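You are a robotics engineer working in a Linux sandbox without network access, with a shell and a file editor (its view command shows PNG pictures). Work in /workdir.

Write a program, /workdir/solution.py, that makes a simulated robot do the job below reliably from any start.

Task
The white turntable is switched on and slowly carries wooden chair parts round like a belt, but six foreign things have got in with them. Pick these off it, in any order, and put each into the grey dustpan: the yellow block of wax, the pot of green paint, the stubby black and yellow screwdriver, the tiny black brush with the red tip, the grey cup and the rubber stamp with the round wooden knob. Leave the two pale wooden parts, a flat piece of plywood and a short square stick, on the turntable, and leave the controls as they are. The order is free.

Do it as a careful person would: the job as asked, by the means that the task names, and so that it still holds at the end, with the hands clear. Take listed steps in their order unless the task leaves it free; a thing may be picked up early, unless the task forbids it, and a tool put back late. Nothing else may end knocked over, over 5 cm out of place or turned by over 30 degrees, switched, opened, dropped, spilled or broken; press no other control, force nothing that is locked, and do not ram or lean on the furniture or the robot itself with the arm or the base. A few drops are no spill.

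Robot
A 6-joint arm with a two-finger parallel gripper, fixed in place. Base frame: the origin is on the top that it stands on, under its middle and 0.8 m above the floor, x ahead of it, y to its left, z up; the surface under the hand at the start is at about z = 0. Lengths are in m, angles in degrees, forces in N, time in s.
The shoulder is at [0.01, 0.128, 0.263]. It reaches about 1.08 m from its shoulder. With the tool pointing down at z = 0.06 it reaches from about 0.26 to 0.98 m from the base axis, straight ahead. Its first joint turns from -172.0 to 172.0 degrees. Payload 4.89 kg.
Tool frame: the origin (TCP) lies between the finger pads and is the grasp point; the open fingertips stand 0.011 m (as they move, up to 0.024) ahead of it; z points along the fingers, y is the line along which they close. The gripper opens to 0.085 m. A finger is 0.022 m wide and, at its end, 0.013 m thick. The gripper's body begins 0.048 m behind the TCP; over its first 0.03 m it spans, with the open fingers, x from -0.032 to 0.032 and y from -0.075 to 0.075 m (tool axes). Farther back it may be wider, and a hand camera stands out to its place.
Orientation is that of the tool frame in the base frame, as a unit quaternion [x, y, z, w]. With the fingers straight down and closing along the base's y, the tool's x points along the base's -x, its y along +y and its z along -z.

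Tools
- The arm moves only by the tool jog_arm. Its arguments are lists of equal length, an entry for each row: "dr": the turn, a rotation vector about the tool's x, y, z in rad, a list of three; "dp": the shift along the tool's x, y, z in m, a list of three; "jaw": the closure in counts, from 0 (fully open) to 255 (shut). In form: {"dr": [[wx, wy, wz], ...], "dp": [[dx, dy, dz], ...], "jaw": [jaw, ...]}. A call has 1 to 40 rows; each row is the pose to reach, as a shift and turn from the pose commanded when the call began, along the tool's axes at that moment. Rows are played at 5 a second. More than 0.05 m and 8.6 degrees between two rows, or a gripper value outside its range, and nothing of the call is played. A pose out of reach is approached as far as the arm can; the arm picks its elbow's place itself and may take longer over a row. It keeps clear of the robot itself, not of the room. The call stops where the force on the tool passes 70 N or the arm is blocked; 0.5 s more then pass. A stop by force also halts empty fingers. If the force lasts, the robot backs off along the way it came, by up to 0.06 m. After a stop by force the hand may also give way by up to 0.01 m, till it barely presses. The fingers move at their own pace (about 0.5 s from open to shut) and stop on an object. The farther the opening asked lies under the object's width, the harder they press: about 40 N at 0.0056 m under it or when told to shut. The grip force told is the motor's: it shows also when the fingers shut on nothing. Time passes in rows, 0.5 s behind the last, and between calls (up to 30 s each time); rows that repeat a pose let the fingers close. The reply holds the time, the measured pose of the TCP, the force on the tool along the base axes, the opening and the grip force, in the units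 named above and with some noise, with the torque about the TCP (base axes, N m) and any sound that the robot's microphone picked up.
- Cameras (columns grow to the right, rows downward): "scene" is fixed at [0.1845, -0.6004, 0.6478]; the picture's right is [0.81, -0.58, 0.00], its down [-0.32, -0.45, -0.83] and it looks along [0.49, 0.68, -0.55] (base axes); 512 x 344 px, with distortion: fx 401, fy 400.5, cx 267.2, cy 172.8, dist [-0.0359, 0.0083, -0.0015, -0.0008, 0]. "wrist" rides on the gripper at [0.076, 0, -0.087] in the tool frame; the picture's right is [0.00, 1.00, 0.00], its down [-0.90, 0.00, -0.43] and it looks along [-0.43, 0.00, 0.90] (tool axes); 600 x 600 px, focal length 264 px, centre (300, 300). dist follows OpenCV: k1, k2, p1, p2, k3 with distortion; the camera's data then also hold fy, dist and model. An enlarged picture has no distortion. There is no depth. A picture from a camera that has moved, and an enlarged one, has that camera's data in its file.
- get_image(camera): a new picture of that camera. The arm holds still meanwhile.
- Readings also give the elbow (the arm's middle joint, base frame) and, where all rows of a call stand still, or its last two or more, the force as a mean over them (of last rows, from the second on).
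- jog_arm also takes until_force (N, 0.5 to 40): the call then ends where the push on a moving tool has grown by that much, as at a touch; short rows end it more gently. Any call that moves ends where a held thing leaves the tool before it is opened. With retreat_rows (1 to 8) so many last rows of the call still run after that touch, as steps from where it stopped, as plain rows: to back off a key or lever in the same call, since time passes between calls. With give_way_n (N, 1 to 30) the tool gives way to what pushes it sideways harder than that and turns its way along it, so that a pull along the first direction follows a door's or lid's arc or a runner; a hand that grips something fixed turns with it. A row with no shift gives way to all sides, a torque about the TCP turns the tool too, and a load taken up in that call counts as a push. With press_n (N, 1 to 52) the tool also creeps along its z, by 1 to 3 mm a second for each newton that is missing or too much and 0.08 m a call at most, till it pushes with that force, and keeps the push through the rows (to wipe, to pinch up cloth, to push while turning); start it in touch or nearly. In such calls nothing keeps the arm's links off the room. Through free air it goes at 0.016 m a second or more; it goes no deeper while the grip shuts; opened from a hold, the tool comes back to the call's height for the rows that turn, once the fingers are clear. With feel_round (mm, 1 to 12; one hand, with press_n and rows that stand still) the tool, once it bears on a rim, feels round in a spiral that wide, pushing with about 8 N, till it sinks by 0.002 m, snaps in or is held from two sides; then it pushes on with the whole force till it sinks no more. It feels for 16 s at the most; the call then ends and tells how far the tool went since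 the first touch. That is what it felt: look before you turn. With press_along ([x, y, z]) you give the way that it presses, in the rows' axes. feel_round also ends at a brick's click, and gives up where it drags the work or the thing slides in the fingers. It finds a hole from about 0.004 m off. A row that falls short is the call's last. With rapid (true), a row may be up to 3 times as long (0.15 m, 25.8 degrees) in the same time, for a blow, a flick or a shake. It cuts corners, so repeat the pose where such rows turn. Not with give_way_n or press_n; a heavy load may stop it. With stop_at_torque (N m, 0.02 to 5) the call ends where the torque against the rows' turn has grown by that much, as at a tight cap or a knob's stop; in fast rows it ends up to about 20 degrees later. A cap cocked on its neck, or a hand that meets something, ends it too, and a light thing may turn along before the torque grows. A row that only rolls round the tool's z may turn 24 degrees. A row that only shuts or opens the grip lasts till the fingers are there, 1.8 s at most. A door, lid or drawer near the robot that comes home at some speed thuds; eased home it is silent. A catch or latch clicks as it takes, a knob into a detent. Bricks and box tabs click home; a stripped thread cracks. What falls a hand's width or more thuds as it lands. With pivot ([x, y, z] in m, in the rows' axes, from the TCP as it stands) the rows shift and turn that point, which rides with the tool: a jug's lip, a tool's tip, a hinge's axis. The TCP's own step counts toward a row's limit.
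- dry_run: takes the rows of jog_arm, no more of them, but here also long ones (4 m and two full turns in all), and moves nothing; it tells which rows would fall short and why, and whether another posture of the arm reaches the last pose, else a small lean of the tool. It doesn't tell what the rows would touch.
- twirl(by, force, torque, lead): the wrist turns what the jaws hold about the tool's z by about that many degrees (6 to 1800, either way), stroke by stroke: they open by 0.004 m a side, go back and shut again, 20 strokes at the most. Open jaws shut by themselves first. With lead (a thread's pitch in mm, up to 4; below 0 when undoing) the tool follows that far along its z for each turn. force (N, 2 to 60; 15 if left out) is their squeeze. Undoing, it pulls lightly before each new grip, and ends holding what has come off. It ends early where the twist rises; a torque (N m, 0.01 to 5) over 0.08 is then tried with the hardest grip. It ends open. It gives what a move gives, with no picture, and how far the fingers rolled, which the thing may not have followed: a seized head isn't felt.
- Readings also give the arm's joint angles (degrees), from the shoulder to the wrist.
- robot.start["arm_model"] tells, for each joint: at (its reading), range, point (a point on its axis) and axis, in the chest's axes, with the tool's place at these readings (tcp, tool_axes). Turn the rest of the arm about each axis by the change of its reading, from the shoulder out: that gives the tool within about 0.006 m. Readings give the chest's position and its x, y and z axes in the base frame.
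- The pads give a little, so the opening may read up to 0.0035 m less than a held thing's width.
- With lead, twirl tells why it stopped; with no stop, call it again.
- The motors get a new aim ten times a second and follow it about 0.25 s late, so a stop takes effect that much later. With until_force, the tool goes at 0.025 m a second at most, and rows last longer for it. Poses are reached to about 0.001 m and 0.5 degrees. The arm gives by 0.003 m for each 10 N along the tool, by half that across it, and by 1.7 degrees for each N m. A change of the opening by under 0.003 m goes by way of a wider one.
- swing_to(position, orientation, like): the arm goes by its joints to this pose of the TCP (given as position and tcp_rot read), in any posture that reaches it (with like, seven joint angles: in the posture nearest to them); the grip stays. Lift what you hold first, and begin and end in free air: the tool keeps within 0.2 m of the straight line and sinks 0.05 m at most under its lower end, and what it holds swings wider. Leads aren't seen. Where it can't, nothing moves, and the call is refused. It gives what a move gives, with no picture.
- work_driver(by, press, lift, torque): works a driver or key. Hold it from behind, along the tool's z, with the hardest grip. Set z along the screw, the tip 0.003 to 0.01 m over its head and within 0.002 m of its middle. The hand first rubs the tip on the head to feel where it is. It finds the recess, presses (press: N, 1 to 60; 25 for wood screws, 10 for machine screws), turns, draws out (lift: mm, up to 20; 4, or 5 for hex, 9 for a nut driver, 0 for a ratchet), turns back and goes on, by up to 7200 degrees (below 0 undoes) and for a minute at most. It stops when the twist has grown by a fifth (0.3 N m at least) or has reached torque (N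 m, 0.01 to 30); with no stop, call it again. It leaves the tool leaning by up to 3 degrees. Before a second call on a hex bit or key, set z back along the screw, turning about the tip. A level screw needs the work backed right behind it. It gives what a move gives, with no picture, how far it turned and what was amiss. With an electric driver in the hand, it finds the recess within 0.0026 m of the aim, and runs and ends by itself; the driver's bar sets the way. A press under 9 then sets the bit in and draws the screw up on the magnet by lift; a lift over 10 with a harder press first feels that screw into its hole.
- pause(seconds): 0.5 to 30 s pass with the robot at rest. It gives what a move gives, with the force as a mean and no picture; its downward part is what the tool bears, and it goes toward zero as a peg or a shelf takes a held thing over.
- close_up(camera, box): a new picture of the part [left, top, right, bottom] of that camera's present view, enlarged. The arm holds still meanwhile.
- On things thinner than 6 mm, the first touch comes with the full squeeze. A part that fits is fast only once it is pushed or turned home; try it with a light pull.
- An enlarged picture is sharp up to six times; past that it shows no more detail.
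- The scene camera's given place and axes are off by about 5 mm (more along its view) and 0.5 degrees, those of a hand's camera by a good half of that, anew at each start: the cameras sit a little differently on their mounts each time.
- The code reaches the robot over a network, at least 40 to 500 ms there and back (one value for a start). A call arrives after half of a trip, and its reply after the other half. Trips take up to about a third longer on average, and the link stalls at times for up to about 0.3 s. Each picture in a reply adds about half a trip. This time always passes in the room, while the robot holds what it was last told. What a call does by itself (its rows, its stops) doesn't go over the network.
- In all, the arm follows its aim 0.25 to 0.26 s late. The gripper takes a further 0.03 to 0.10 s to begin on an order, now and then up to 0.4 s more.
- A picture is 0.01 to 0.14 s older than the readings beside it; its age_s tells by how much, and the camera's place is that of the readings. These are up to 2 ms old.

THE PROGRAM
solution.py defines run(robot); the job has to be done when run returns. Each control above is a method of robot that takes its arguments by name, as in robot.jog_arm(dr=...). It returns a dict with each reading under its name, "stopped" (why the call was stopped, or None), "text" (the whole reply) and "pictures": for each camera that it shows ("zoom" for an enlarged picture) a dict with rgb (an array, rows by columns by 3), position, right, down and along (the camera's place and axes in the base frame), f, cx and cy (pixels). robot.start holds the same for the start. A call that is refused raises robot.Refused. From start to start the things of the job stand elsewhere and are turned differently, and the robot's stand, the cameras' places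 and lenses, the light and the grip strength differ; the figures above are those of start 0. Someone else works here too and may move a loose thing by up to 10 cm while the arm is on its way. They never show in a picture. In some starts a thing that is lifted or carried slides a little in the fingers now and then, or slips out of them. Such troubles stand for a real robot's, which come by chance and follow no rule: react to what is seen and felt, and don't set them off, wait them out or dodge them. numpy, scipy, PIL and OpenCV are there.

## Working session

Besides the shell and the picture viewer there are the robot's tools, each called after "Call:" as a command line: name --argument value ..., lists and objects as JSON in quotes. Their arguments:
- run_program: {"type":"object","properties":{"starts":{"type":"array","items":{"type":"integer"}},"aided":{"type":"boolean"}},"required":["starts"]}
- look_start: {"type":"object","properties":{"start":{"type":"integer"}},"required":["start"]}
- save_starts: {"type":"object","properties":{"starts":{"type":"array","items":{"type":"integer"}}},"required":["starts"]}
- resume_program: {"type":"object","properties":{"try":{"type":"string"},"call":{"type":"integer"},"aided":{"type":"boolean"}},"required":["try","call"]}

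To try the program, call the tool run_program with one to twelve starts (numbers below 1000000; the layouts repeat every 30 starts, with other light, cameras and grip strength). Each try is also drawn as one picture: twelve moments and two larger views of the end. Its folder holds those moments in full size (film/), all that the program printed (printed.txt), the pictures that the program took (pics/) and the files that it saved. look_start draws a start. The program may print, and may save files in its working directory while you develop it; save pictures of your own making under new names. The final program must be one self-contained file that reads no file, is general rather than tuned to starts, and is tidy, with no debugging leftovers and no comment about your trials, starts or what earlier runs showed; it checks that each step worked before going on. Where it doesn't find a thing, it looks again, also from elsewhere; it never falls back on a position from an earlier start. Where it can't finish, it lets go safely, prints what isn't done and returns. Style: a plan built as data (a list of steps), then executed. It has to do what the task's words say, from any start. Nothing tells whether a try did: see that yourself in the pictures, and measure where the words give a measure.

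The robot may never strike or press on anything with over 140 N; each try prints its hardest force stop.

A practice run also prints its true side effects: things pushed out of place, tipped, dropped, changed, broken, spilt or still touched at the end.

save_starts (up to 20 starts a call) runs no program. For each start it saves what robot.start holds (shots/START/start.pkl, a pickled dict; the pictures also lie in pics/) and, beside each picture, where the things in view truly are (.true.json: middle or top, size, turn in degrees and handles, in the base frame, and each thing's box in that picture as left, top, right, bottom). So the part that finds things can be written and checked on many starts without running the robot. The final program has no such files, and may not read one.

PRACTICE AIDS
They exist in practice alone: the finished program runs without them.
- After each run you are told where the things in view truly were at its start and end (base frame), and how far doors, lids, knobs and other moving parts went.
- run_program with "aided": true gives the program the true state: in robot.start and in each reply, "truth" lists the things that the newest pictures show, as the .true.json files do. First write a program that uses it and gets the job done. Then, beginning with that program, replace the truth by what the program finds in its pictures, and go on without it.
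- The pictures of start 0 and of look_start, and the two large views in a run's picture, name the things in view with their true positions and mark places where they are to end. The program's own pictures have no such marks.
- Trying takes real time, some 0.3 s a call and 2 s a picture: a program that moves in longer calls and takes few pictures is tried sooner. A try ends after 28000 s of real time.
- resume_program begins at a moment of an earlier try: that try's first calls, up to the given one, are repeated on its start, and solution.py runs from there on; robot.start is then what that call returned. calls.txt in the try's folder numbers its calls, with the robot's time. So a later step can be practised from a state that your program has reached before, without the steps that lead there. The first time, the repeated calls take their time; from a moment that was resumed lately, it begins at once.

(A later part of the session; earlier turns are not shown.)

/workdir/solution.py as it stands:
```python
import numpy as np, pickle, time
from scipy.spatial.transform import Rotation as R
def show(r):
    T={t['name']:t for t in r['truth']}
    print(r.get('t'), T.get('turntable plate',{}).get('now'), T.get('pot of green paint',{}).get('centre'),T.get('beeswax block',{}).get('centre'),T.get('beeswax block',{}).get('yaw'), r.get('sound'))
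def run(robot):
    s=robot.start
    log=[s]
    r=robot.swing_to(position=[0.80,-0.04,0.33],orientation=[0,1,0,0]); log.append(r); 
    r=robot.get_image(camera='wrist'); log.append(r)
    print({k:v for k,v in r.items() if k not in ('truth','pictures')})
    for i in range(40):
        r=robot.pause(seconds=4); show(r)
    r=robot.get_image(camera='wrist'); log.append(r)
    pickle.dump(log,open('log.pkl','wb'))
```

View /workdir/dev/a.png

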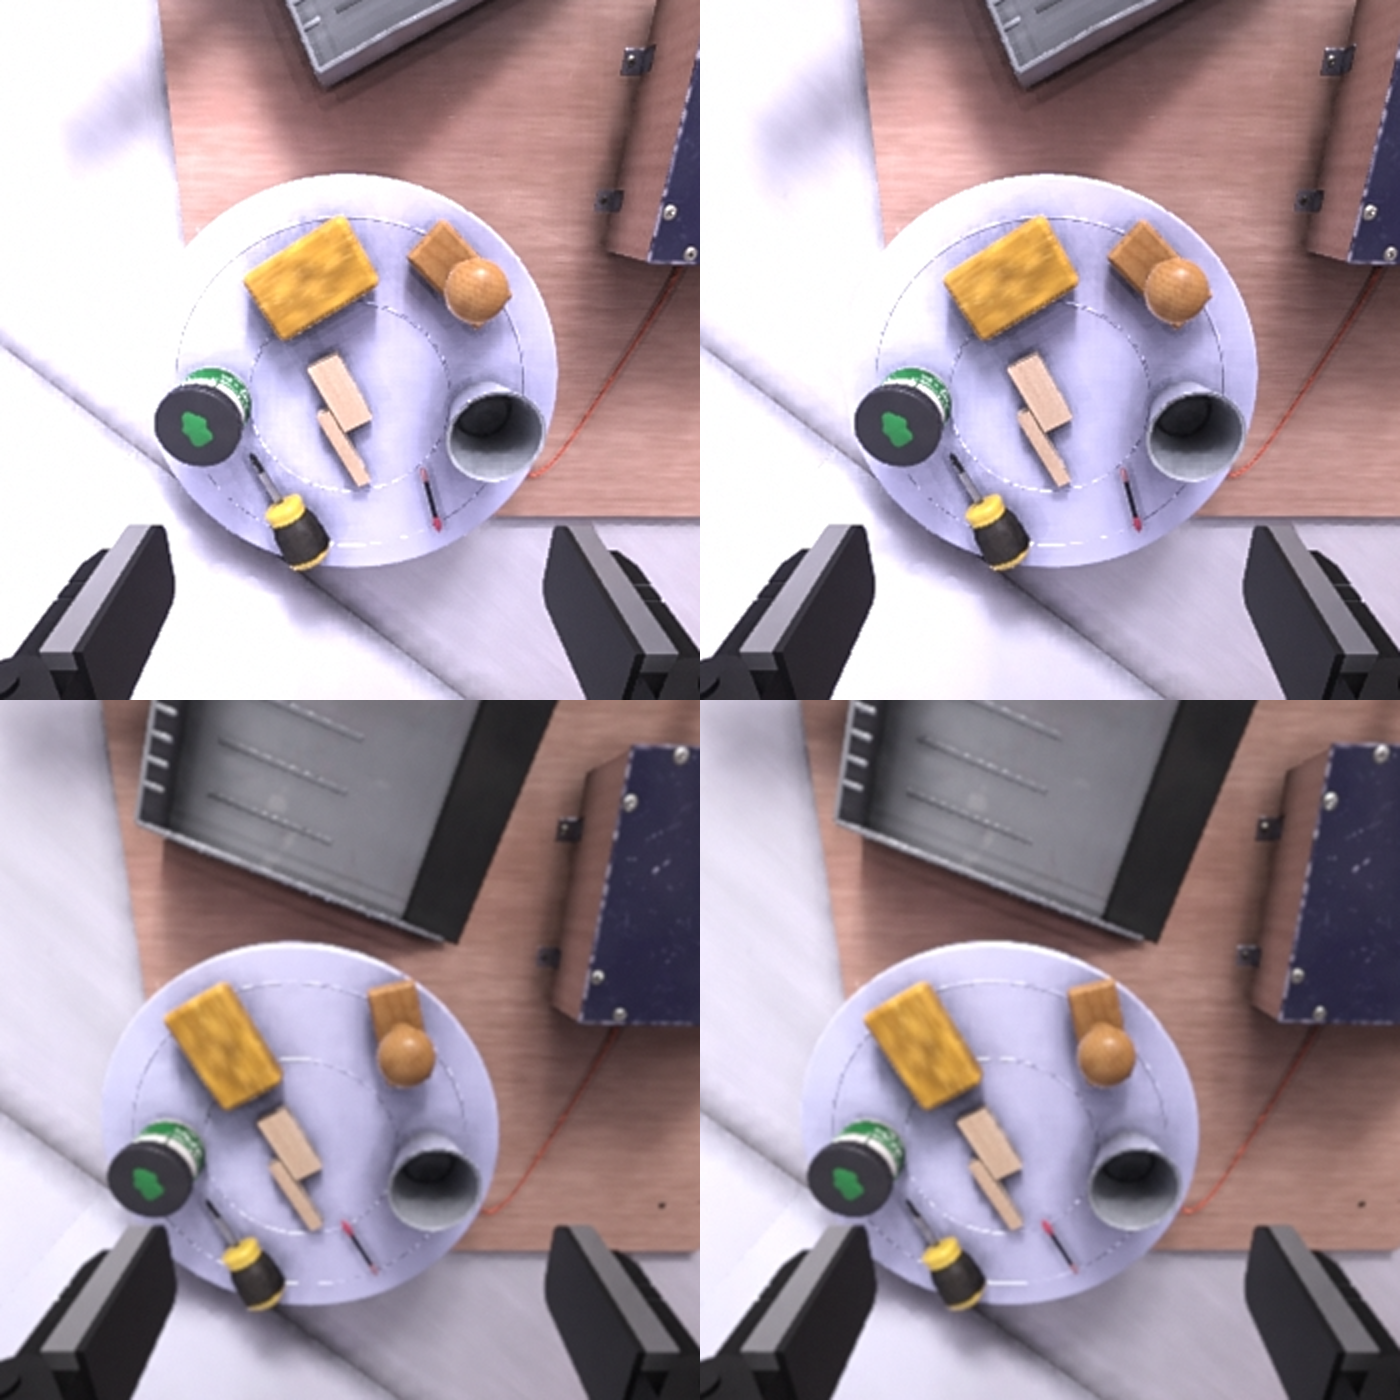

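```bash
cd /workdir; cat > dev/base.py <<'E'
import numpy as np, pickle, time
from scipy.spatial.transform import Rotation as R
class A:
    def __init__(s,robot):
        s.r=robot; s.last=robot.start; s.jaw=0; s.log=[robot.start]
    def note(s,r):
        s.log.append(r)
        if 'position' in r: s.last=r
        return r
    @property
    def p(s): return np.array(s.last['position'])
    @property
    def R(s): return R.from_quat(s.last['tcp_rot'])
    def T(s): return {t['name']:t for t in s.log[-1]['truth']}
    def move(s,p,Rm=None,jaw=None,step=0.04,hold=0,**kw):
        Rm=s.R if Rm is None else Rm
        if jaw is not None: s.jaw=int(jaw)
        dp=s.R.inv().apply(np.array(p)-s.p); dr=(s.R.inv()*Rm).as_rotvec()
        n=int(max(1,np.ceil(np.linalg.norm(dp)/step),np.ceil(np.degrees(np.linalg.norm(dr))/8)))
        f=[(i+1)/n for i in range(n)]+[1]*hold
        return s.note(s.r.jog_arm(dr=[list(dr*k) for k in f],dp=[list(dp*k) for k in f],jaw=[s.jaw]*len(f),**kw))
    def grip(s,jaw,n=3):
        s.jaw=int(jaw)
        return s.note(s.r.jog_arm(dr=[[0,0,0]]*n,dp=[[0,0,0]]*n,jaw=[s.jaw]*n))
    def img(s,c='wrist'): return s.note(s.r.get_image(camera=c))
    def show(s,tag=''):
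        T=s.T(); r=s.last
        print(tag,r['t'],r['position'],r['grip_width'],r['gripper_force'],r['wrist_force'],r['stopped'],'plate',T.get('turntable plate',{}).get('now'),T.get('pot of green paint',{}).get('centre'))
def down(yaw): return R.from_euler('z',yaw,degrees=True)*R.from_quat([0,1,0,0])
def proj(pic,P):
    d=np.array(P)-pic['position']; z=d@pic['along']
    return pic['cx']+pic['f']*(d@pic['right'])/z, pic['cy']+pic['f']*(d@pic['down'])/z
E
cat dev/base.py > solution.py; cat >> solution.py <<'E'
def run(robot):
    a=A(robot)
    sc=robot.start['pictures']['scene']
    for yaw in (0,45,90,135):
        a.move([0.62,-0.1,0.22],down(yaw-70))
        u,v=proj(sc,a.p+[0,0,0.12])
        a.note(robot.close_up(camera='scene',box=[int(u-90),max(0,int(v-110)),int(u+90),max(0,int(v-110))+220]))
    a.move([0.62,-0.1,0.3],down(0))
    for j in (0,50,100,150,200,225,255):
        a.grip(j); a.show(j)
    a.grip(0)
    a.move([0.8,-0.04,0.3],down(0)); a.img(); T=a.T(); a.show()
    w=T['beeswax block']; yaw=(w['yaw']+90)%180-90
    c=np.array(w['centre'])
    a.move(c+[0,0,0.12],down(yaw)); a.img(); a.show()
    a.move([c[0],c[1],0.104],jaw=40,step=0.02); a.img(); a.show()
    a.grip(255); a.show()
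    a.move(c+[0,0,0.15]); a.img(); a.show()
    d=T['dustpan']; g=np.array(d['centre'])+0.038*np.array([np.cos(np.radians(d['yaw'])),np.sin(np.radians(d['yaw'])),0])
    a.move([g[0],g[1],0.24]); a.img(); a.show()
    a.move([g[0],g[1],0.06]); a.show()
    a.move([g[0],g[1],0.02],until_force=4); a.show(); print(a.last['text'])
    a.grip(60); a.show()
    a.move([g[0],g[1],0.26]); a.img(); a.show()
    a.move([0.8,-0.04,0.3],down(0)); a.img(); a.show()
    for i in range(3):
        a.note(robot.pause(seconds=5)); a.show()
    pickle.dump(a.log,open('log.pkl','wb'))
E
```

```text
(no output)
```

Call:
run_program --starts '[26]' --aided true

```text
start 26: the program ran to its end; ended at 58 s after 38 calls; force stops 0; side effects: none; picture: runs/005_start26/film.png
truly, at the start (base frame, m): beeswax block middle [0.779, -0.089, 0.091], turned -152.0 degrees; dustpan middle [0.564, -0.071, 0.041], turned 68.0 degrees; pot of green paint middle [0.855, -0.137, 0.103], turned -152.0 degrees; stubby screwdriver middle [0.935, -0.096, 0.096], turned -152.0 degrees; stubby brush middle [0.938, -0.006, 0.082], turned -152.0 degrees; paint mixing cup middle [0.839, 0.016, 0.103], turned 112.0 degrees; rubber stamp middle [0.756, -0.013, 0.119], turned 15.0 degrees; teach arm upper link middle [0.498, 0.227, 0.127], turned to -0.0 degrees (shut 0.0, open 60.0); teach arm fore link middle [0.51, 0.203, 0.09], turned to 0.0 degrees (shut 0.0, open 100.0); teach arm swivel middle [0.498, 0.262, 0.085], turned to -0.0 degrees (shut 0.0, open -45.0); yellow signal wire middle [0.55, 0.255, 0.068]; teach arm hand middle [0.495, 0.21, 0.038], turned to 0.0 degrees (shut 0.0, open 110.0); grey signal wire middle [0.555, 0.254, 0.064]; green signal wire middle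 [0.548, 0.262, 0.063]; sleeved lead middle [0.535, 0.28, 0.053]; lid of the red paint middle [0.272, 0.265, 0.045], turned -135.0 degrees
truly, at the end (base frame, m): beeswax block middle [0.579, -0.036, 0.024], turned -152.0 degrees; dustpan middle [0.564, -0.071, 0.041], turned 68.0 degrees; pot of green paint middle [0.856, -0.137, 0.103], turned -152.0 degrees; stubby screwdriver middle [0.935, -0.095, 0.096], turned -152.0 degrees; stubby brush middle [0.938, -0.005, 0.082], turned -152.0 degrees; paint mixing cup middle [0.839, 0.016, 0.103], turned 113.0 degrees; rubber stamp middle [0.757, -0.01, 0.119], turned 16.0 degrees; lid of the green paint middle [0.856, -0.137, 0.124], turned -152.0 degrees; plywood offcut middle [0.848, -0.053, 0.085], turned -152.0 degrees; spare chair leg middle [0.889, -0.051, 0.085], turned -152.0 degrees; turntable plate middle [0.859, -0.047, 0.072], turned to -17.0 degrees (shut 0.0, open 90.0); servo lead middle [0.879, 0.142, 0.011]; teach arm fore link middle [0.51, 0.203, 0.09], turned to 0.0 degrees (shut 0.0, open 100.0); turntable knob middle [0.733, 0.304, 0.04], turned to 25.0 degrees (shut -135.0, open 135.0); teach arm upper link middle [0.498, 0.227, 0.127], turned to -0.0 degrees (shut 0.0, open 60.0); yellow play button middle [0.69, 0.305, 0.039], slid to -0.0 (shut 0.0, open 0.001)
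truly, parts that move: teach arm upper link turns from 0 (shut) to 60 (open) degrees: -0 at the start, -0 to -0 on the way, -0 at the end; teach arm fore link turns from 0 (shut) to 100 (open) degrees: 0 at the start, 0 to 0 on the way, 0 at the end; teach arm swivel turns from 0 (shut) to -45 (open) degrees: -0 at the start, -0 to -0 on the way, -0 at the end; teach arm hand turns from 0 (shut) to 110 (open) degrees: 0 at the start, 0 to 0 on the way, 0 at the end; turntable plate turns from 0 (shut) to 90 (open) degrees: -17.2 at the start, -17.3 to -17 on the way, -17 at the end; turntable knob turns from -135 (shut) to 135 (open) degrees: 25 at the start, 25 to 25 on the way, 25 at the end; yellow play button slides from 0 (shut) to 1 (open) mm: -0 at the start, -0 to -0 on the way, -0 at the end
.62, -0.1, 0.3] 0.035 0.0 [-0.1, 0.6, -0.1] None plate -17.2 [0.855, -0.137, 0.103]
200 17.3 [0.62, -0.1001, 0.3] 0.0182 0.1 [0.7, -0.4, -0.4] None plate -17.2 [0.855, -0.137, 0.103]
225 18.9 [0.62, -0.1, 0.3] 0.01 0.1 [0.0, -0.1, -1.7] None plate -17.2 [0.855, -0.137, 0.103]
255 20.3 [0.62, -0.1, 0.3] 0.0 29.0 [-0.2, -1.5, 0.3] None plate -17.2 [0.855, -0.137, 0.103]
 23.9 [0.8003, -0.0392, 0.2996] 0.0851 0.0 [0.5, 0.4, -0.1] None plate -17.2 [0.855, -0.137, 0.103]
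 25.4 [0.7795, -0.0891, 0.2118] 0.0851 0.1 [-0.1, -0.8, -0.5] None plate -17.2 [0.855, -0.137, 0.103]
 27.3 [0.7779, -0.0894, 0.104] 0.0724 0.1 [0.3, -0.2, -0.1] None plate -17.3 [0.855, -0.137, 0.103]
 28.8 [0.7779, -0.0894, 0.1038] 0.0447 36.4 [0.2, -0.3, -0.3] None plate -17.0 [0.856, -0.137, 0.103]
 30.2 [0.7793, -0.089, 0.2411] 0.0447 36.2 [0.1, 0.0, -0.6] None plate -17.0 [0.856, -0.137, 0.103]
 32.1 [0.5783, -0.0363, 0.2389] 0.0447 36.7 [0.0, 0.0, 0.6] None plate -17.0 [0.856, -0.137, 0.103]
 33.8 [0.5778, -0.0359, 0.06] 0.0447 36.6 [0.7, 0.6, 0.1] None plate -17.0 [0.856, -0.137, 0.103]
 35.5 [0.5782, -0.036, 0.0414] 0.0447 36.4 [-0.1, -0.2, 1.0] stopped in row 2: the force on the tool changed by as much as was asked; the commanded pose now lies on the row's line, as far along as the tool got plate -17.0 [0.856, -0.137, 0.103]
t: 35.5
position: [0.5782, -0.036, 0.0414]
tcp_rot: [-0.242, 0.97, 0.001, 0.002]
wrist_force: [-0.1, -0.2, 1.0]
moment: [0.03, 0.0, -0.03]
grip_width: 0.0447
gripper_force: 36.4
joint angles: [-19.1, 30.6, 0.0, 121.3, 152.0, 89.7, -47.1]
elbow: [0.2663, -0.0654, 0.6308]
joints allow a turn about the tool's z of: [220.0, -120.0]
chest position: [-0.0001, -0.0, 0.2632]
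chest axes: [[1.0, 0.0, 0.0], [0.0, 1.0, 0.0], [0.0, 0.0, 1.0]]
stopped in row 2: the force on the tool changed by as much as was asked; the commanded pose now lies on the row's line, as far along as the tool got
 36.9 [0.5782, -0.036, 0.0414] 0.0649 0.0 [0.4, -0.3, -0.4] None plate -17.0 [0.856, -0.137, 0.103]
 38.7 [0.5767, -0.0338, 0.2599] 0.0649 0.0 [0.1, 1.0, 0.5] None plate -17.0 [0.856, -0.137, 0.103]
 40.6 [0.8016, -0.0397, 0.2992] 0.0649 0.1 [-0.2, -0.2, -0.9] None plate -17.0 [0.856, -0.137, 0.103]
 46.3 [0.801, -0.0398, 0.2987] 0.0649 0.2 [-0.5, -0.1, 0.0] None plate -17.0 [0.856, -0.137, 0.103]
 51.9 [0.801, -0.0398, 0.2987] 0.0649 0.0 [0.5, 0.7, 0.2] None plate -17.0 [0.856, -0.137, 0.103]
 57.5 [0.801, -0.0398, 0.2987] 0.0649 0.1 [-0.4, 0.0, -0.4] None plate -17.0 [0.856, -0.137, 0.103]
```

```bash
cd /workdir; head -8 runs/005_start26/printed.txt | cut -c1-200; ls runs/005_start26/pics | grep png; python3 - <<'E'
import cv2,glob,numpy as np
f=sorted(glob.glob('runs/005_start26/pics/*zoom.png'))
ims=[cv2.imread(x) for x in f]; print([i.shape for i in ims])
cv2.imwrite('dev/a.png',np.hstack(ims))
f=sorted(glob.glob('runs/005_start26/pics/*wrist.png'))[1:]
ims=[cv2.imread(x) for x in f]
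cv2.imwrite('dev/b.png',np.vstack([np.hstack(ims[:3]),np.hstack(ims[3:6])]))
E
```

```text
0 11.8 [0.62, -0.1, 0.3] 0.0853 0.1 [0.6, -0.5, -0.6] None plate -17.2 [0.855, -0.137, 0.103]
50 13.2 [0.62, -0.1, 0.3] 0.0684 0.1 [-0.7, -0.2, -0.3] None plate -17.2 [0.855, -0.137, 0.103]
100 14.6 [0.62, -0.1, 0.3] 0.0522 0.0 [-0.1, -1.1, 0.0] None plate -17.2 [0.855, -0.137, 0.103]
150 16.0 [0.62, -0.1, 0.3] 0.035 0.0 [-0.1, 0.6, -0.1] None plate -17.2 [0.855, -0.137, 0.103]
200 17.3 [0.62, -0.1001, 0.3] 0.0182 0.1 [0.7, -0.4, -0.4] None plate -17.2 [0.855, -0.137, 0.103]
225 18.9 [0.62, -0.1, 0.3] 0.01 0.1 [0.0, -0.1, -1.7] None plate -17.2 [0.855, -0.137, 0.103]
255 20.3 [0.62, -0.1, 0.3] 0.0 29.0 [-0.2, -1.5, 0.3] None plate -17.2 [0.855, -0.137, 0.103]
 23.9 [0.8003, -0.0392, 0.2996] 0.0851 0.0 [0.5, 0.4, -0.1] None plate -17.2 [0.855, -0.137, 0.103]
000_scene.png
000_wrist.png
002_zoom.png
004_zoom.png
007_zoom.png
009_zoom.png
023_wrist.png
025_wrist.png
027_wrist.png
031_wrist.png
033_wrist.png
039_wrist.png
042_wrist.png
[(346, 512, 3), (346, 512, 3), (346, 512, 3), (346, 512, 3)]
```

View /workdir/dev/a.png

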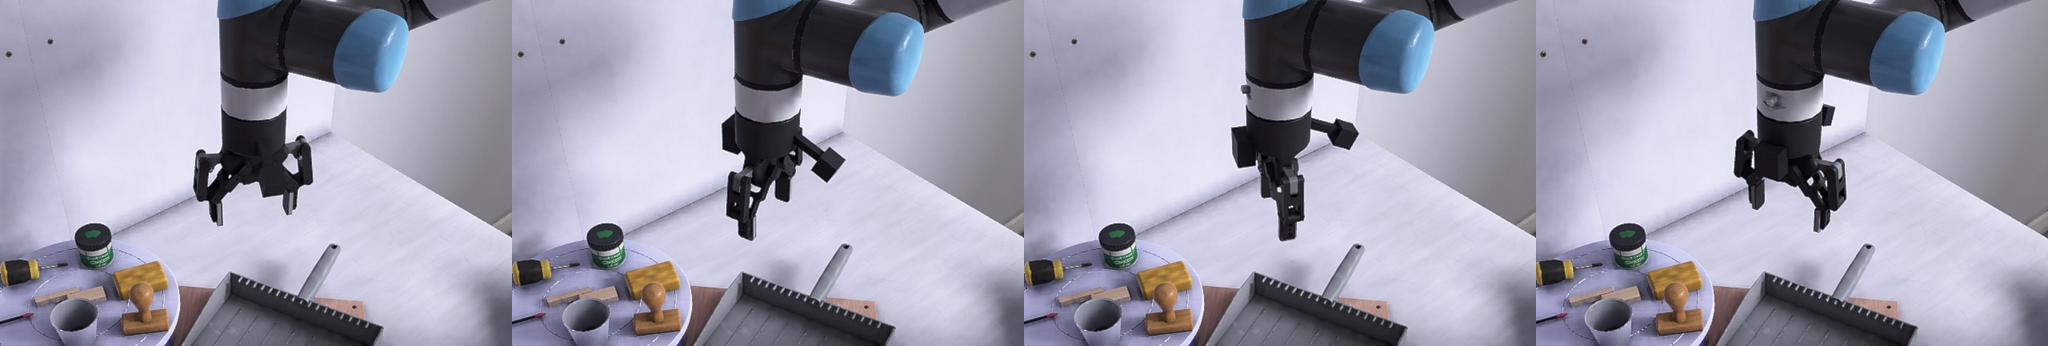

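View /workdir/dev/b.png

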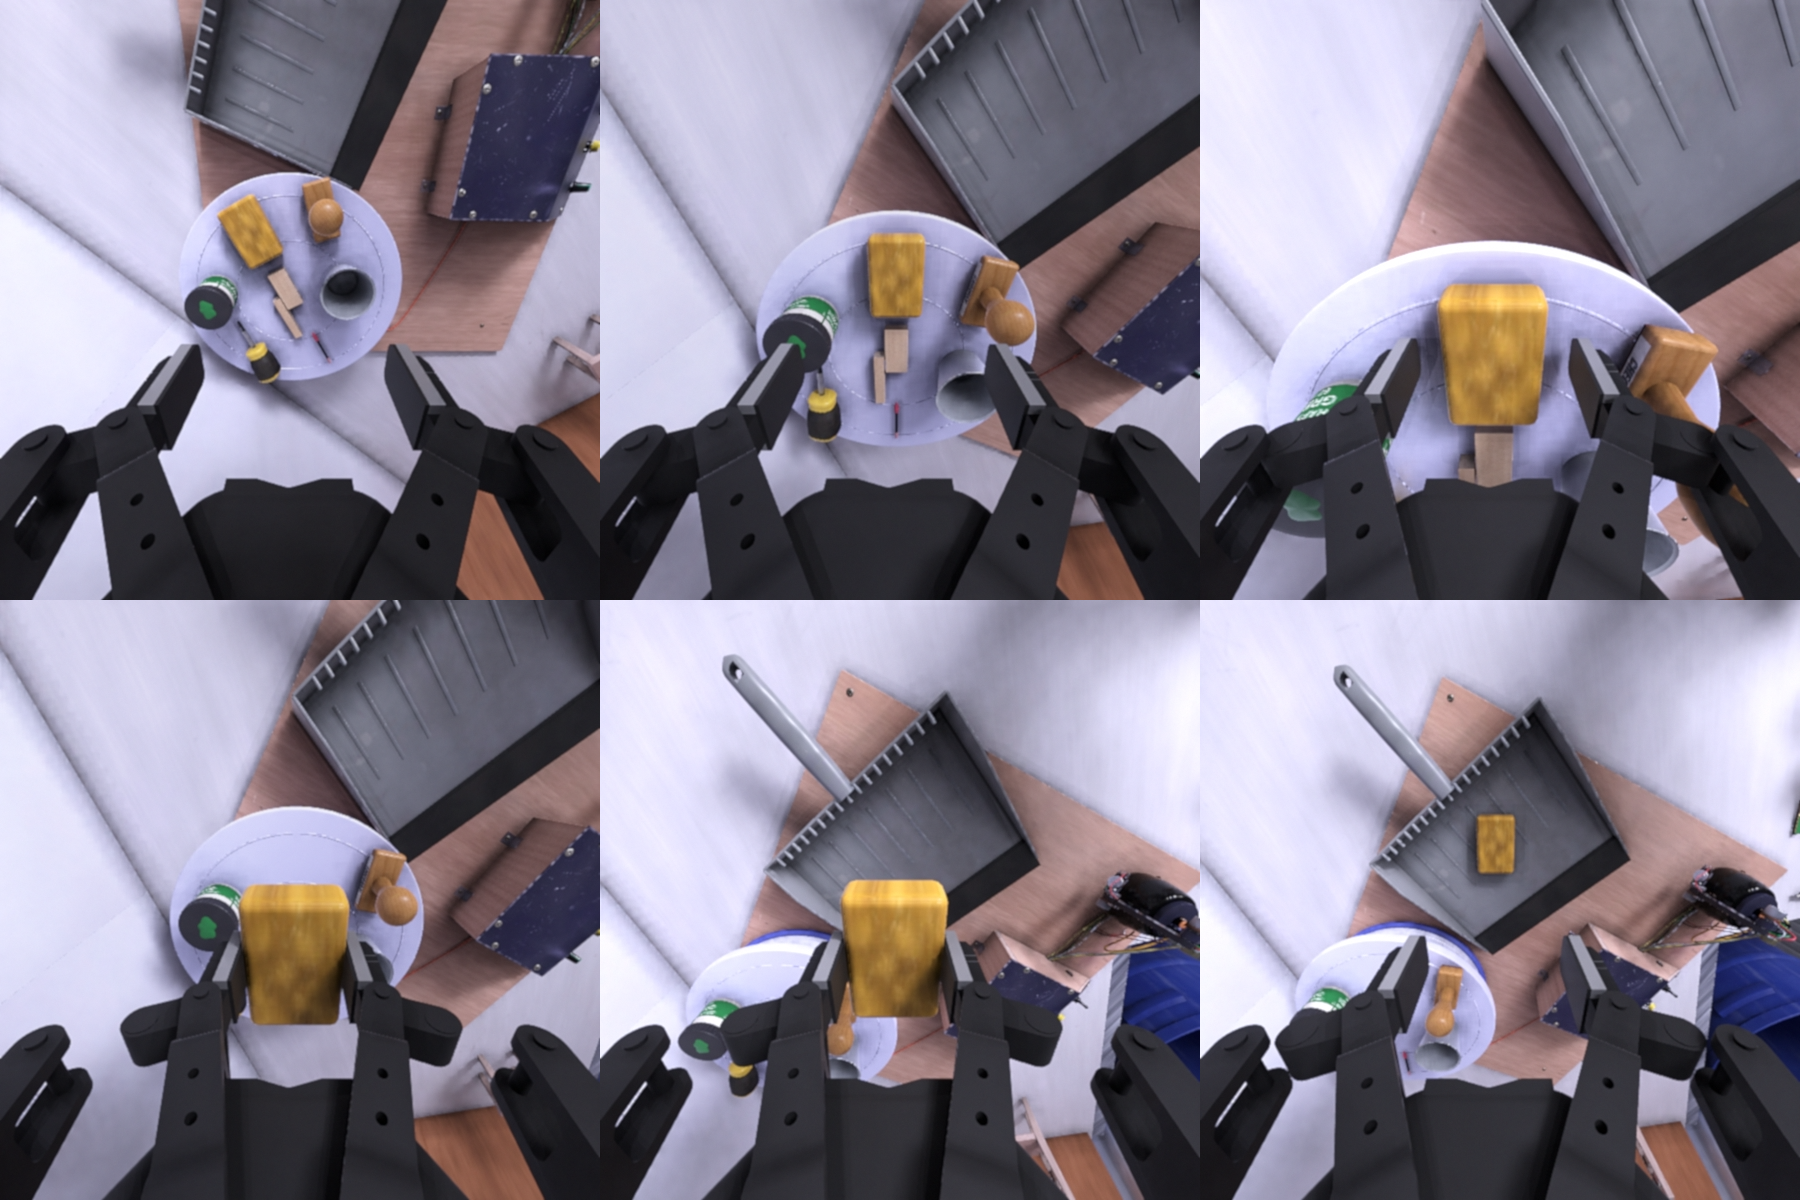

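```bash
cd /workdir; df -h . | tail -1; cat dev/base.py > solution.py; cat >> solution.py <<'E'
def zoom(a,P,rad):
    p=a.p+a.R.apply([0.076,0,-0.087])
    pic=dict(position=p,right=a.R.apply([0,1,0]),down=a.R.apply([-0.903,0,-0.43]),along=a.R.apply([-0.43,0,0.903]),f=264,cx=300,cy=300)
    u,v=proj(pic,P); h=264*rad/((P-p)@pic['along'])
    h=int(h); u=int(np.clip(u,h,600-h)); v=int(np.clip(v,h,600-h))
    a.note(a.r.close_up(camera='wrist',box=[u-h,v-h,u+h,v+h]))
def run(robot):
    a=A(robot)
    T=a.T(); pot=np.array(T['pot of green paint']['centre'])
    c=pot+([0.066,0.061,0] if pot[1]<-0.4 else [0.004,0.09,0]); c[2]=0.08
    hd=np.degrees(np.arctan2(c[1],c[0])); rad=np.array([np.cos(np.radians(hd)),np.sin(np.radians(hd)),0]); lf=np.array([-rad[1],rad[0],0])
    a.move(a.p*[1,1,0]+[0,0,0.36])
    a.move(c-0.05*rad+[0,0,0.27],down(hd),hold=1); a.img(); zoom(a,c,0.16); a.show()
    a.move(c-0.07*rad+0.04*lf+[0,0,0.22],down(hd+80),hold=1); zoom(a,c,0.17); a.show()
    a.move(c-0.07*rad+0.0*lf+[0,0,0.22],down(hd-80),hold=1); a.img(); a.show()
    d=a.T().get('dustpan',T['dustpan']); g=np.array(d['centre'])+0.038*np.array([np.cos(np.radians(d['yaw'])),np.sin(np.radians(d['yaw'])),0])
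    a.move([g[0]+0.02*rad[0],g[1]+0.02*rad[1],0.36],down(hd),hold=1); a.img(); a.show()
    a.note(robot.pause(seconds=15)); a.show()
    a.img('scene'); a.show()
    pickle.dump(a.log,open('log.pkl','wb'))
E
cp solution.py dev/collect1.py
```

```text
/dev/vda        252G  1.5G   80G   2% /
```

Call:
run_program --starts '[30,31,32,33,34,35]' --aided true

```text
start 30: the program ran to its end; ended at 31 s after 12 calls; force stops 0; side effects: none; picture: runs/006_start30/film.png
truly, at the start (base frame, m): beeswax block middle [0.779, -0.089, 0.091], turned -152.0 degrees; dustpan middle [0.545, -0.069, 0.041], turned -60.0 degrees; pot of green paint middle [0.855, -0.137, 0.103], turned -152.0 degrees; stubby screwdriver middle [0.935, -0.095, 0.096], turned -152.0 degrees; stubby brush middle [0.938, -0.005, 0.082], turned -152.0 degrees; paint mixing cup middle [0.87, 0.029, 0.103], turned 20.0 degrees; rubber stamp middle [0.77, 0.005, 0.119], turned 94.0 degrees; teach arm upper link middle [0.498, 0.227, 0.127], turned to -0.0 degrees (shut 0.0, open 60.0); teach arm swivel middle [0.498, 0.262, 0.085], turned to -0.0 degrees (shut 0.0, open -45.0); teach arm fore link middle [0.51, 0.203, 0.09], turned to 0.0 degrees (shut 0.0, open 100.0); yellow signal wire middle [0.55, 0.255, 0.068]; green signal wire middle [0.548, 0.262, 0.063]; lid of the red paint middle [0.272, 0.265, 0.045], turned -135.0 degrees; grey signal wire middle [0.555, 0.254, 0.064]; sleeved lead middle [0.535, 0.28, 0.053]; white potentiometer lead middle [0.525, 0.284, 0.045]
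truly, at the end (base frame, m): beeswax block middle [0.779, -0.089, 0.091], turned -152.0 degrees; dustpan middle [0.545, -0.069, 0.041], turned -60.0 degrees; pot of green paint middle [0.855, -0.137, 0.103], turned -152.0 degrees; stubby screwdriver middle [0.935, -0.095, 0.096], turned -152.0 degrees; stubby brush middle [0.938, -0.005, 0.082], turned -152.0 degrees; paint mixing cup middle [0.87, 0.029, 0.103], turned 20.0 degrees; rubber stamp middle [0.77, 0.005, 0.119], turned 94.0 degrees; lid of the green paint middle [0.855, -0.137, 0.124], turned -152.0 degrees; plywood offcut middle [0.848, -0.053, 0.085], turned -152.0 degrees; turntable plate middle [0.859, -0.047, 0.072], turned to -17.2 degrees (shut 0.0, open 90.0); spare chair leg middle [0.889, -0.051, 0.085], turned -152.0 degrees; teach arm upper link middle [0.498, 0.227, 0.127], turned to -0.0 degrees (shut 0.0, open 60.0); teach arm fore link middle [0.51, 0.203, 0.09], turned to 0.0 degrees (shut 0.0, open 100.0); red wrist wire middle [0.492, 0.201, 0.048]
truly, parts that move: teach arm upper link turns from 0 (shut) to 60 (open) degrees: -0 at the start, -0 to -0 on the way, -0 at the end; teach arm swivel turns from 0 (shut) to -45 (open) degrees: -0 at the start, -0 to -0 on the way, -0 at the end; teach arm fore link turns from 0 (shut) to 100 (open) degrees: 0 at the start, 0 to 0 on the way, 0 at the end; turntable plate turns from 0 (shut) to 90 (open) degrees: -17.2 at the start, -17.2 to -17.2 on the way, -17.2 at the end; turntable knob turns from -135 (shut) to 135 (open) degrees: 25 at the start, 25 to 25 on the way, 25 at the end; yellow play button slides from 0 (shut) to 1 (open) mm: -0 at the start, -0 to -0 on the way, -0 at the end
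 4.4 [0.8113, -0.043, 0.3531] 0.0852 0.1 [0.6, 0.5, 0.3] None plate -17.2 [0.855, -0.137, 0.103]
 7.4 [0.7906, -0.0013, 0.2966] 0.0852 0.0 [-0.4, -0.6, -0.6] None plate -17.2 [0.855, -0.137, 0.103]
 12.4 [0.7895, -0.0455, 0.3006] 0.0852 0.1 [0.1, -0.6, -0.5] None plate -17.2 [0.855, -0.137, 0.103]
 15.5 [0.5836, -0.1042, 0.3595] 0.0852 0.0 [0.3, -0.4, 0.5] None plate -17.2 [0.855, -0.137, 0.103]
 31.2 [0.5838, -0.1041, 0.3593] 0.0852 0.1 [-0.3, 0.2, -0.4] None plate -17.2 [0.855, -0.137, 0.103]
 31.2 [0.5838, -0.1041, 0.3593] 0.0852 0.1 [-0.3, 0.2, -0.4] None plate -17.2 [0.855, -0.137, 0.103]

start 31: the program ran to its end; ended at 37 s after 12 calls; force stops 0; side effects: none; picture: runs/006_start31/film.png
truly, at the start (base frame, m): beeswax block middle [0.777, -0.099, 0.091], turned -170.0 degrees; dustpan middle [0.475, -0.1, 0.041], turned 4.0 degrees; pot of green paint middle [0.855, -0.137, 0.103], turned -152.0 degrees; stubby screwdriver middle [0.935, -0.095, 0.096], turned -152.0 degrees; paint mixing cup middle [0.862, 0.043, 0.103], turned -152.0 degrees; rubber stamp middle [0.766, -0.024, 0.119], turned 32.0 degrees; teach arm upper link middle [0.498, 0.227, 0.127], turned to -0.0 degrees (shut 0.0, open 60.0); teach arm swivel middle [0.498, 0.262, 0.085], turned to -0.0 degrees (shut 0.0, open -45.0); teach arm fore link middle [0.51, 0.203, 0.09], turned to 0.0 degrees (shut 0.0, open 100.0); lid of the red paint middle [0.272, 0.265, 0.045], turned -135.0 degrees; green signal wire middle [0.548, 0.262, 0.063]; sleeved lead middle [0.535, 0.28, 0.053]; pot of red paint middle [0.272, 0.265, 0.024], turned -135.0 degrees; teach arm hand middle [0.495, 0.21, 0.038], turned to 0.0 degrees (shut 0.0, open 110.0); stirring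 stick middle [0.343, 0.265, 0.002], turned 41.0 degrees; charging plug middle [0.434, 0.393, 0.005], turned -135.0 degrees
truly, at the end (base frame, m): beeswax block middle [0.777, -0.099, 0.091], turned -170.0 degrees; dustpan middle [0.475, -0.1, 0.041], turned 4.0 degrees; pot of green paint middle [0.855, -0.137, 0.103], turned -152.0 degrees; stubby screwdriver middle [0.935, -0.095, 0.096], turned -152.0 degrees; stubby brush middle [0.897, 0.005, 0.082], turned 36.0 degrees; paint mixing cup middle [0.862, 0.043, 0.103], turned -152.0 degrees; rubber stamp middle [0.766, -0.024, 0.119], turned 32.0 degrees; grey elbow wire middle [0.503, 0.212, 0.146]; red elbow wire middle [0.501, 0.216, 0.147]; green elbow wire middle [0.5, 0.217, 0.142]; lid of the green paint middle [0.855, -0.137, 0.124], turned -152.0 degrees; teach arm upper link middle [0.498, 0.227, 0.127], turned to -0.0 degrees (shut 0.0, open 60.0); teach arm fore link middle [0.51, 0.203, 0.09], turned to 0.0 degrees (shut 0.0, open 100.0); plywood offcut middle [0.848, -0.053, 0.085], turned -152.0 degrees; red wrist wire middle [0.492, 0.201, 0.048]; turntable plate middle [0.859, -0.047, 0.072], turned to -17.2 degrees (shut 0.0, open 90.0)
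truly, parts that move: teach arm upper link turns from 0 (shut) to 60 (open) degrees: -0 at the start, -0 to -0 on the way, -0 at the end; teach arm swivel turns from 0 (shut) to -45 (open) degrees: -0 at the start, -0 to -0 on the way, -0 at the end; teach arm fore link turns from 0 (shut) to 100 (open) degrees: 0 at the start, 0 to 0 on the way, 0 at the end; teach arm hand turns from 0 (shut) to 110 (open) degrees: 0 at the start, 0 to 0 on the way, 0 at the end; turntable plate turns from 0 (shut) to 90 (open) degrees: -17.2 at the start, -17.2 to -17.2 on the way, -17.2 at the end; turntable knob turns from -135 (shut) to 135 (open) degrees: 25 at the start, 25 to 25 on the way, 25 at the end; yellow play button slides from 0 (shut) to 1 (open) mm: -0 at the start, -0 to -0 on the way, -0 at the end
 5.0 [0.8065, -0.0424, 0.3503] 0.0852 0.1 [-0.2, -1.0, -0.3] None plate -17.2 [0.855, -0.137, 0.103]
 9.6 [0.7942, -0.0051, 0.3013] 0.0852 0.1 [0.6, 0.8, -0.4] None plate -17.2 [0.855, -0.137, 0.103]
 15.5 [0.7889, -0.0434, 0.2989] 0.0852 0.1 [0.2, 0.4, 0.5] None plate -17.2 [0.855, -0.137, 0.103]
 19.4 [0.5323, -0.0984, 0.3595] 0.0852 0.1 [0.0, 0.6, -0.3] None plate -17.2 [0.855, -0.137, 0.103]
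 35.8 [0.5325, -0.0983, 0.3594] 0.0852 0.1 [-0.7, -0.1, 1.1] None plate -17.2 [0.855, -0.137, 0.103]
 35.8 [0.5325, -0.0983, 0.3594] 0.0852 0.1 [-0.7, -0.1, 1.1] None plate -17.2 [0.855, -0.137, 0.103]

start 32: the program ran to its end; ended at 32 s after 12 calls; force stops 0; side effects: none; picture: runs/006_start32/film.png
truly, at the start (base frame, m): beeswax block middle [0.736, -0.057, 0.091], turned -129.0 degrees; dustpan middle [0.386, -0.103, 0.041], turned 27.0 degrees; pot of green paint middle [0.82, -0.102, 0.103], turned -152.0 degrees; stubby screwdriver middle [0.899, -0.06, 0.096], turned -152.0 degrees; stubby brush middle [0.903, 0.03, 0.082], turned -152.0 degrees; paint mixing cup middle [0.866, 0.076, 0.103], turned -111.0 degrees; rubber stamp middle [0.756, 0.056, 0.119], turned -78.0 degrees
truly, at the end (base frame, m): beeswax block middle [0.736, -0.057, 0.091], turned -129.0 degrees; dustpan middle [0.386, -0.103, 0.041], turned 27.0 degrees; pot of green paint middle [0.82, -0.102, 0.103], turned -152.0 degrees; stubby screwdriver middle [0.899, -0.06, 0.096], turned -152.0 degrees; stubby brush middle [0.903, 0.03, 0.082], turned -152.0 degrees; paint mixing cup middle [0.866, 0.076, 0.103], turned -111.0 degrees; rubber stamp middle [0.756, 0.056, 0.119], turned -78.0 degrees; grey elbow wire middle [0.467, 0.247, 0.146]; red elbow wire middle [0.466, 0.251, 0.147]; green elbow wire middle [0.465, 0.252, 0.142]; teach arm upper link middle [0.463, 0.262, 0.127], turned to -0.0 degrees (shut 0.0, open 60.0); teach arm fore link middle [0.475, 0.238, 0.09], turned to 0.0 degrees (shut 0.0, open 100.0); lid of the green paint middle [0.82, -0.102, 0.124], turned -152.0 degrees; red wrist wire middle [0.457, 0.236, 0.048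]
truly, parts that move: turntable plate turns from 0 (shut) to 90 (open) degrees: -17.2 at the start, -17.2 to -17.2 on the way, -17.2 at the end; teach arm fore link turns from 0 (shut) to 100 (open) degrees: 0 at the start, 0 to 0 on the way, 0 at the end; turntable knob turns from -135 (shut) to 135 (open) degrees: 25 at the start, 25 to 25 on the way, 25 at the end; teach arm upper link turns from 0 (shut) to 60 (open) degrees: -0 at the start, -0 to -0 on the way, -0 at the end; yellow play button slides from 0 (shut) to 1 (open) mm: -0 at the start, -0 to -0 on the way, -0 at the end
 4.5 [0.7737, -0.0104, 0.3501] 0.0854 0.1 [0.3, -0.6, 0.2] None plate -17.2 [0.82, -0.102, 0.103]
 7.8 [0.7552, 0.0276, 0.2996] 0.0854 0.1 [0.4, 0.7, -0.1] None plate -17.2 [0.82, -0.102, 0.103]
 12.9 [0.7537, -0.0112, 0.3007] 0.0854 0.2 [-0.3, -0.3, 0.1] None plate -17.2 [0.82, -0.102, 0.103]
 16.3 [0.4414, -0.087, 0.3601] 0.0854 0.1 [0.2, -0.3, 0.5] None plate None [0.82, -0.102, 0.103]
 32.2 [0.4411, -0.087, 0.3601] 0.0854 0.1 [-0.6, 0.5, 0.7] None plate None [0.82, -0.102, 0.103]
 32.2 [0.4411, -0.087, 0.3601] 0.0854 0.1 [-0.6, 0.5, 0.7] None plate None [0.82, -0.102, 0.103]

start 33: the program ran to its end; ended at 33 s after 12 calls; force stops 0; side effects: none; picture: runs/006_start33/film.png
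truly, at the start (base frame, m): beeswax block middle [0.775, -0.069, 0.091], turned -60.0 degrees; dustpan middle [0.538, -0.076, 0.041], turned 115.0 degrees; pot of green paint middle [0.855, -0.137, 0.103], turned -152.0 degrees; stubby screwdriver middle [0.935, -0.096, 0.096], turned -152.0 degrees; paint mixing cup middle [0.862, 0.043, 0.103], turned -152.0 degrees; rubber stamp middle [0.772, 0.019, 0.119], turned -133.0 degrees; teach arm upper link middle [0.498, 0.227, 0.127], turned to -0.0 degrees (shut 0.0, open 60.0); teach arm fore link middle [0.51, 0.203, 0.09], turned to 0.0 degrees (shut 0.0, open 100.0); teach arm swivel middle [0.498, 0.262, 0.085], turned to -0.0 degrees (shut 0.0, open -45.0); yellow signal wire middle [0.55, 0.255, 0.068]; green signal wire middle [0.548, 0.262, 0.063]; teach arm hand middle [0.495, 0.21, 0.038], turned to 0.0 degrees (shut 0.0, open 110.0); sleeved lead middle [0.535, 0.28, 0.053]; lid of the red paint middle [0.272, 0.265, 0.045], turned -135.0 degrees; lid of the blue paint middle [0.216, 0.209, 0.045], turned -135.0 degrees; stirring stick middle [0.343, 0.265, 0.002], turned 41.0 degrees
truly, at the end (base frame, m): beeswax block middle [0.775, -0.069, 0.091], turned -60.0 degrees; dustpan middle [0.538, -0.076, 0.041], turned 115.0 degrees; pot of green paint middle [0.855, -0.137, 0.103], turned -152.0 degrees; stubby screwdriver middle [0.935, -0.096, 0.096], turned -152.0 degrees; stubby brush middle [0.935, 0.013, 0.082], turned 16.0 degrees; paint mixing cup middle [0.862, 0.043, 0.103], turned -152.0 degrees; rubber stamp middle [0.772, 0.019, 0.119], turned -133.0 degrees; grey elbow wire middle [0.503, 0.211, 0.146]; red elbow wire middle [0.501, 0.216, 0.147]; green elbow wire middle [0.5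, 0.217, 0.142]; teach arm upper link middle [0.498, 0.227, 0.127], turned to -0.0 degrees (shut 0.0, open 60.0); teach arm fore link middle [0.51, 0.203, 0.09], turned to 0.0 degrees (shut 0.0, open 100.0); red wrist wire middle [0.492, 0.2, 0.048]; lid of the green paint middle [0.855, -0.137, 0.124], turned -152.0 degrees; plywood offcut middle [0.848, -0.053, 0.085], turned -152.0 degrees; teach arm hand middle [0.495, 0.21, 0.038], turned to 0.0 degrees (shut 0.0, open 110.0)
truly, parts that move: teach arm upper link turns from 0 (shut) to 60 (open) degrees: -0 at the start, -0 to -0 on the way, -0 at the end; teach arm fore link turns from 0 (shut) to 100 (open) degrees: 0 at the start, 0 to 0 on the way, 0 at the end; teach arm swivel turns from 0 (shut) to -45 (open) degrees: -0 at the start, -0 to -0 on the way, -0 at the end; teach arm hand turns from 0 (shut) to 110 (open) degrees: 0 at the start, 0 to 0 on the way, 0 at the end; turntable plate turns from 0 (shut) to 90 (open) degrees: -17.2 at the start, -17.2 to -17.2 on the way, -17.2 at the end; turntable knob turns from -135 (shut) to 135 (open) degrees: 25 at the start, 25 to 25 on the way, 25 at the end; yellow play button slides from 0 (shut) to 1 (open) mm: -0 at the start, -0 to -0 on the way, -0 at the end
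 4.3 [0.8087, -0.0436, 0.3504] 0.0852 0.0 [1.2, 0.3, 0.3] None plate -17.2 [0.855, -0.137, 0.103]
 7.9 [0.7917, -0.0034, 0.2994] 0.0852 0.0 [-0.3, -0.4, 0.6] None plate -17.2 [0.855, -0.137, 0.103]
 13.2 [0.7884, -0.0441, 0.3005] 0.0852 0.0 [-0.8, -0.3, -0.3] None plate -17.2 [0.855, -0.137, 0.103]
 16.6 [0.5431, -0.0433, 0.3619] 0.0852 0.1 [0.5, -0.1, 0.3] None plate None [0.855, -0.137, 0.103]
 32.5 [0.5432, -0.0433, 0.3618] 0.0852 0.1 [-0.2, 0.6, 1.4] None plate None [0.855, -0.137, 0.103]
 32.5 [0.5432, -0.0433, 0.3618] 0.0852 0.1 [-0.2, 0.6, 1.4] None plate None [0.855, -0.137, 0.103]

start 34: the program ran to its end; ended at 36 s after 12 calls; force stops 0; side effects: none; picture: runs/006_start34/film.png
truly, at the start (base frame, m): beeswax block middle [0.814, -0.125, 0.091], turned -152.0 degrees; dustpan middle [0.589, -0.09, 0.041], turned 70.0 degrees; pot of green paint middle [0.891, -0.173, 0.103], turned -152.0 degrees; stubby screwdriver middle [0.97, -0.131, 0.096], turned -152.0 degrees; stubby brush middle [0.974, -0.041, 0.082], turned -152.0 degrees; paint mixing cup middle [0.897, 0.007, 0.103], turned -152.0 degrees; rubber stamp middle [0.806, -0.015, 0.119], turned -167.0 degrees; teach arm upper link middle [0.533, 0.192, 0.127], turned to -0.0 degrees (shut 0.0, open 60.0); teach arm fore link middle [0.545, 0.168, 0.09], turned to 0.0 degrees (shut 0.0, open 100.0); teach arm swivel middle [0.534, 0.227, 0.085], turned to -0.0 degrees (shut 0.0, open -45.0); teach arm hand middle [0.53, 0.175, 0.038], turned to 0.0 degrees (shut 0.0, open 110.0); yellow signal wire middle [0.585, 0.22, 0.068]; grey signal wire middle [0.59, 0.218, 0.064]; green signal wire middle [0.584, 0.227, 0.063]; lid of the red paint middle [0.308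, 0.23, 0.045], turned -135.0 degrees; lid of the blue paint middle [0.251, 0.173, 0.045], turned -135.0 degrees
truly, at the end (base frame, m): beeswax block middle [0.814, -0.125, 0.091], turned -152.0 degrees; dustpan middle [0.589, -0.09, 0.041], turned 70.0 degrees; pot of green paint middle [0.891, -0.173, 0.103], turned -152.0 degrees; stubby screwdriver middle [0.97, -0.131, 0.096], turned -152.0 degrees; stubby brush middle [0.974, -0.041, 0.082], turned -152.0 degrees; paint mixing cup middle [0.897, 0.007, 0.103], turned -152.0 degrees; rubber stamp middle [0.806, -0.015, 0.119], turned -167.0 degrees; grey elbow wire middle [0.538, 0.176, 0.146]; red elbow wire middle [0.537, 0.18, 0.147]; green elbow wire middle [0.535, 0.182, 0.142]; teach arm upper link middle [0.533, 0.192, 0.127], turned to -0.0 degrees (shut 0.0, open 60.0); teach arm fore link middle [0.545, 0.168, 0.09], turned to 0.0 degrees (shut 0.0, open 100.0); lid of the green paint middle [0.891, -0.173, 0.124], turned -152.0 degrees; plywood offcut middle [0.883, -0.088, 0.085], turned -152.0 degrees; red wrist wire middle [0.527, 0.165, 0.048]; turntable plate middle [0.894, -0.083, 0.072], turned to -17.2 degrees (shut 0.0, open 90.0)
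truly, parts that move: teach arm upper link turns from 0 (shut) to 60 (open) degrees: -0 at the start, -0 to -0 on the way, -0 at the end; teach arm fore link turns from 0 (shut) to 100 (open) degrees: 0 at the start, 0 to 0 on the way, 0 at the end; teach arm swivel turns from 0 (shut) to -45 (open) degrees: -0 at the start, -0 to -0 on the way, -0 at the end; teach arm hand turns from 0 (shut) to 110 (open) degrees: 0 at the start, 0 to 0 on the way, 0 at the end; turntable plate turns from 0 (shut) to 90 (open) degrees: -17.2 at the start, -17.2 to -17.2 on the way, -17.2 at the end; turntable knob turns from -135 (shut) to 135 (open) degrees: 25 at the start, 25 to 25 on the way, 25 at the end; yellow play button slides from 0 (shut) to 1 (open) mm: -0 at the start, -0 to -0 on the way, -0 at the end
 4.4 [0.8465, -0.0797, 0.3462] 0.0852 0.0 [0.5, 0.4, -0.7] None plate -17.2 [0.891, -0.173, 0.103]
 8.9 [0.8285, -0.0377, 0.302] 0.0852 0.1 [-0.8, -0.1, 0.1] None plate -17.2 [0.891, -0.173, 0.103]
 14.6 [0.8248, -0.0773, 0.3013] 0.0852 0.1 [0.7, 0.3, -0.3] None plate -17.2 [0.891, -0.173, 0.103]
 18.3 [0.6227, -0.0537, 0.3595] 0.0852 0.1 [-0.6, -0.5, 0.2] None plate -17.2 [0.891, -0.173, 0.103]
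 34.8 [0.6228, -0.0536, 0.3595] 0.0852 0.1 [-0.1, -0.4, -0.6] None plate -17.2 [0.891, -0.173, 0.103]
 34.8 [0.6228, -0.0536, 0.3595] 0.0852 0.1 [-0.1, -0.4, -0.6] None plate -17.2 [0.891, -0.173, 0.103]

start 35: the program ran to its end; ended at 33 s after 12 calls; force stops 0; side effects: none; picture: runs/006_start35/film.png
truly, at the start (base frame, m): beeswax block middle [0.814, -0.125, 0.091], turned -152.0 degrees; dustpan middle [0.582, -0.096, 0.041], turned -1.0 degrees; pot of green paint middle [0.891, -0.173, 0.103], turned -152.0 degrees; stubby screwdriver middle [0.97, -0.131, 0.096], turned -152.0 degrees; stubby brush middle [0.968, -0.006, 0.082], turned -59.0 degrees; paint mixing cup middle [0.897, 0.007, 0.103], turned -152.0 degrees; rubber stamp middle [0.794, -0.053, 0.119], turned -141.0 degrees
truly, at the end (base frame, m): beeswax block middle [0.814, -0.125, 0.091], turned -152.0 degrees; dustpan middle [0.582, -0.096, 0.041], turned -1.0 degrees; pot of green paint middle [0.891, -0.173, 0.103], turned -152.0 degrees; stubby screwdriver middle [0.97, -0.131, 0.096], turned -152.0 degrees; stubby brush middle [0.968, -0.006, 0.082], turned -59.0 degrees; paint mixing cup middle [0.897, 0.007, 0.103], turned -152.0 degrees; rubber stamp middle [0.794, -0.053, 0.119], turned -141.0 degrees; lid of the green paint middle [0.891, -0.173, 0.124], turned -152.0 degrees; grey elbow wire middle [0.538, 0.176, 0.146]; red elbow wire middle [0.537, 0.18, 0.147]; plywood offcut middle [0.883, -0.088, 0.085], turned -152.0 degrees; green elbow wire middle [0.535, 0.182, 0.142]; turntable plate middle [0.894, -0.083, 0.072], turned to -17.2 degrees (shut 0.0, open 90.0); teach arm upper link middle [0.533, 0.192, 0.127], turned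 to -0.0 degrees (shut 0.0, open 60.0); teach arm fore link middle [0.545, 0.168, 0.09], turned to 0.0 degrees (shut 0.0, open 100.0); spare chair leg middle [0.924, -0.086, 0.085], turned -152.0 degrees
truly, parts that move: turntable plate turns from 0 (shut) to 90 (open) degrees: -17.2 at the start, -17.2 to -17.2 on the way, -17.2 at the end; turntable knob turns from -135 (shut) to 135 (open) degrees: 25 at the start, 25 to 25 on the way, 25 at the end; teach arm fore link turns from 0 (shut) to 100 (open) degrees: 0 at the start, 0 to 0 on the way, 0 at the end; teach arm upper link turns from 0 (shut) to 60 (open) degrees: -0 at the start, -0 to -0 on the way, -0 at the end; yellow play button slides from 0 (shut) to 1 (open) mm: -0 at the start, -0 to -0 on the way, -0 at the end; teach arm hand turns from 0 (shut) to 110 (open) degrees: 0 at the start, 0 to 0 on the way, 0 at the end
 4.7 [0.8462, -0.0783, 0.3507] 0.0852 0.0 [-0.1, -0.1, 1.0] None plate -17.2 [0.891, -0.173, 0.103]
 8.2 [0.8284, -0.0374, 0.3003] 0.0852 0.0 [0.5, -0.1, 0.2] None plate -17.2 [0.891, -0.173, 0.103]
 13.3 [0.8249, -0.0757, 0.2995] 0.0852 0.1 [-0.3, -0.1, 0.3] None plate -17.2 [0.891, -0.173, 0.103]
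 16.5 [0.6402, -0.0992, 0.3588] 0.0852 0.0 [-0.7, 0.3, 0.3] None plate -17.2 [0.891, -0.173, 0.103]
 32.5 [0.6403, -0.0991, 0.3588] 0.0852 0.0 [-0.2, 0.2, 0.2] None plate -17.2 [0.891, -0.173, 0.103]
 32.5 [0.6403, -0.0991, 0.3588] 0.0852 0.0 [-0.2, 0.2, 0.2] None plate -17.2 [0.891, -0.173, 0.103]
```

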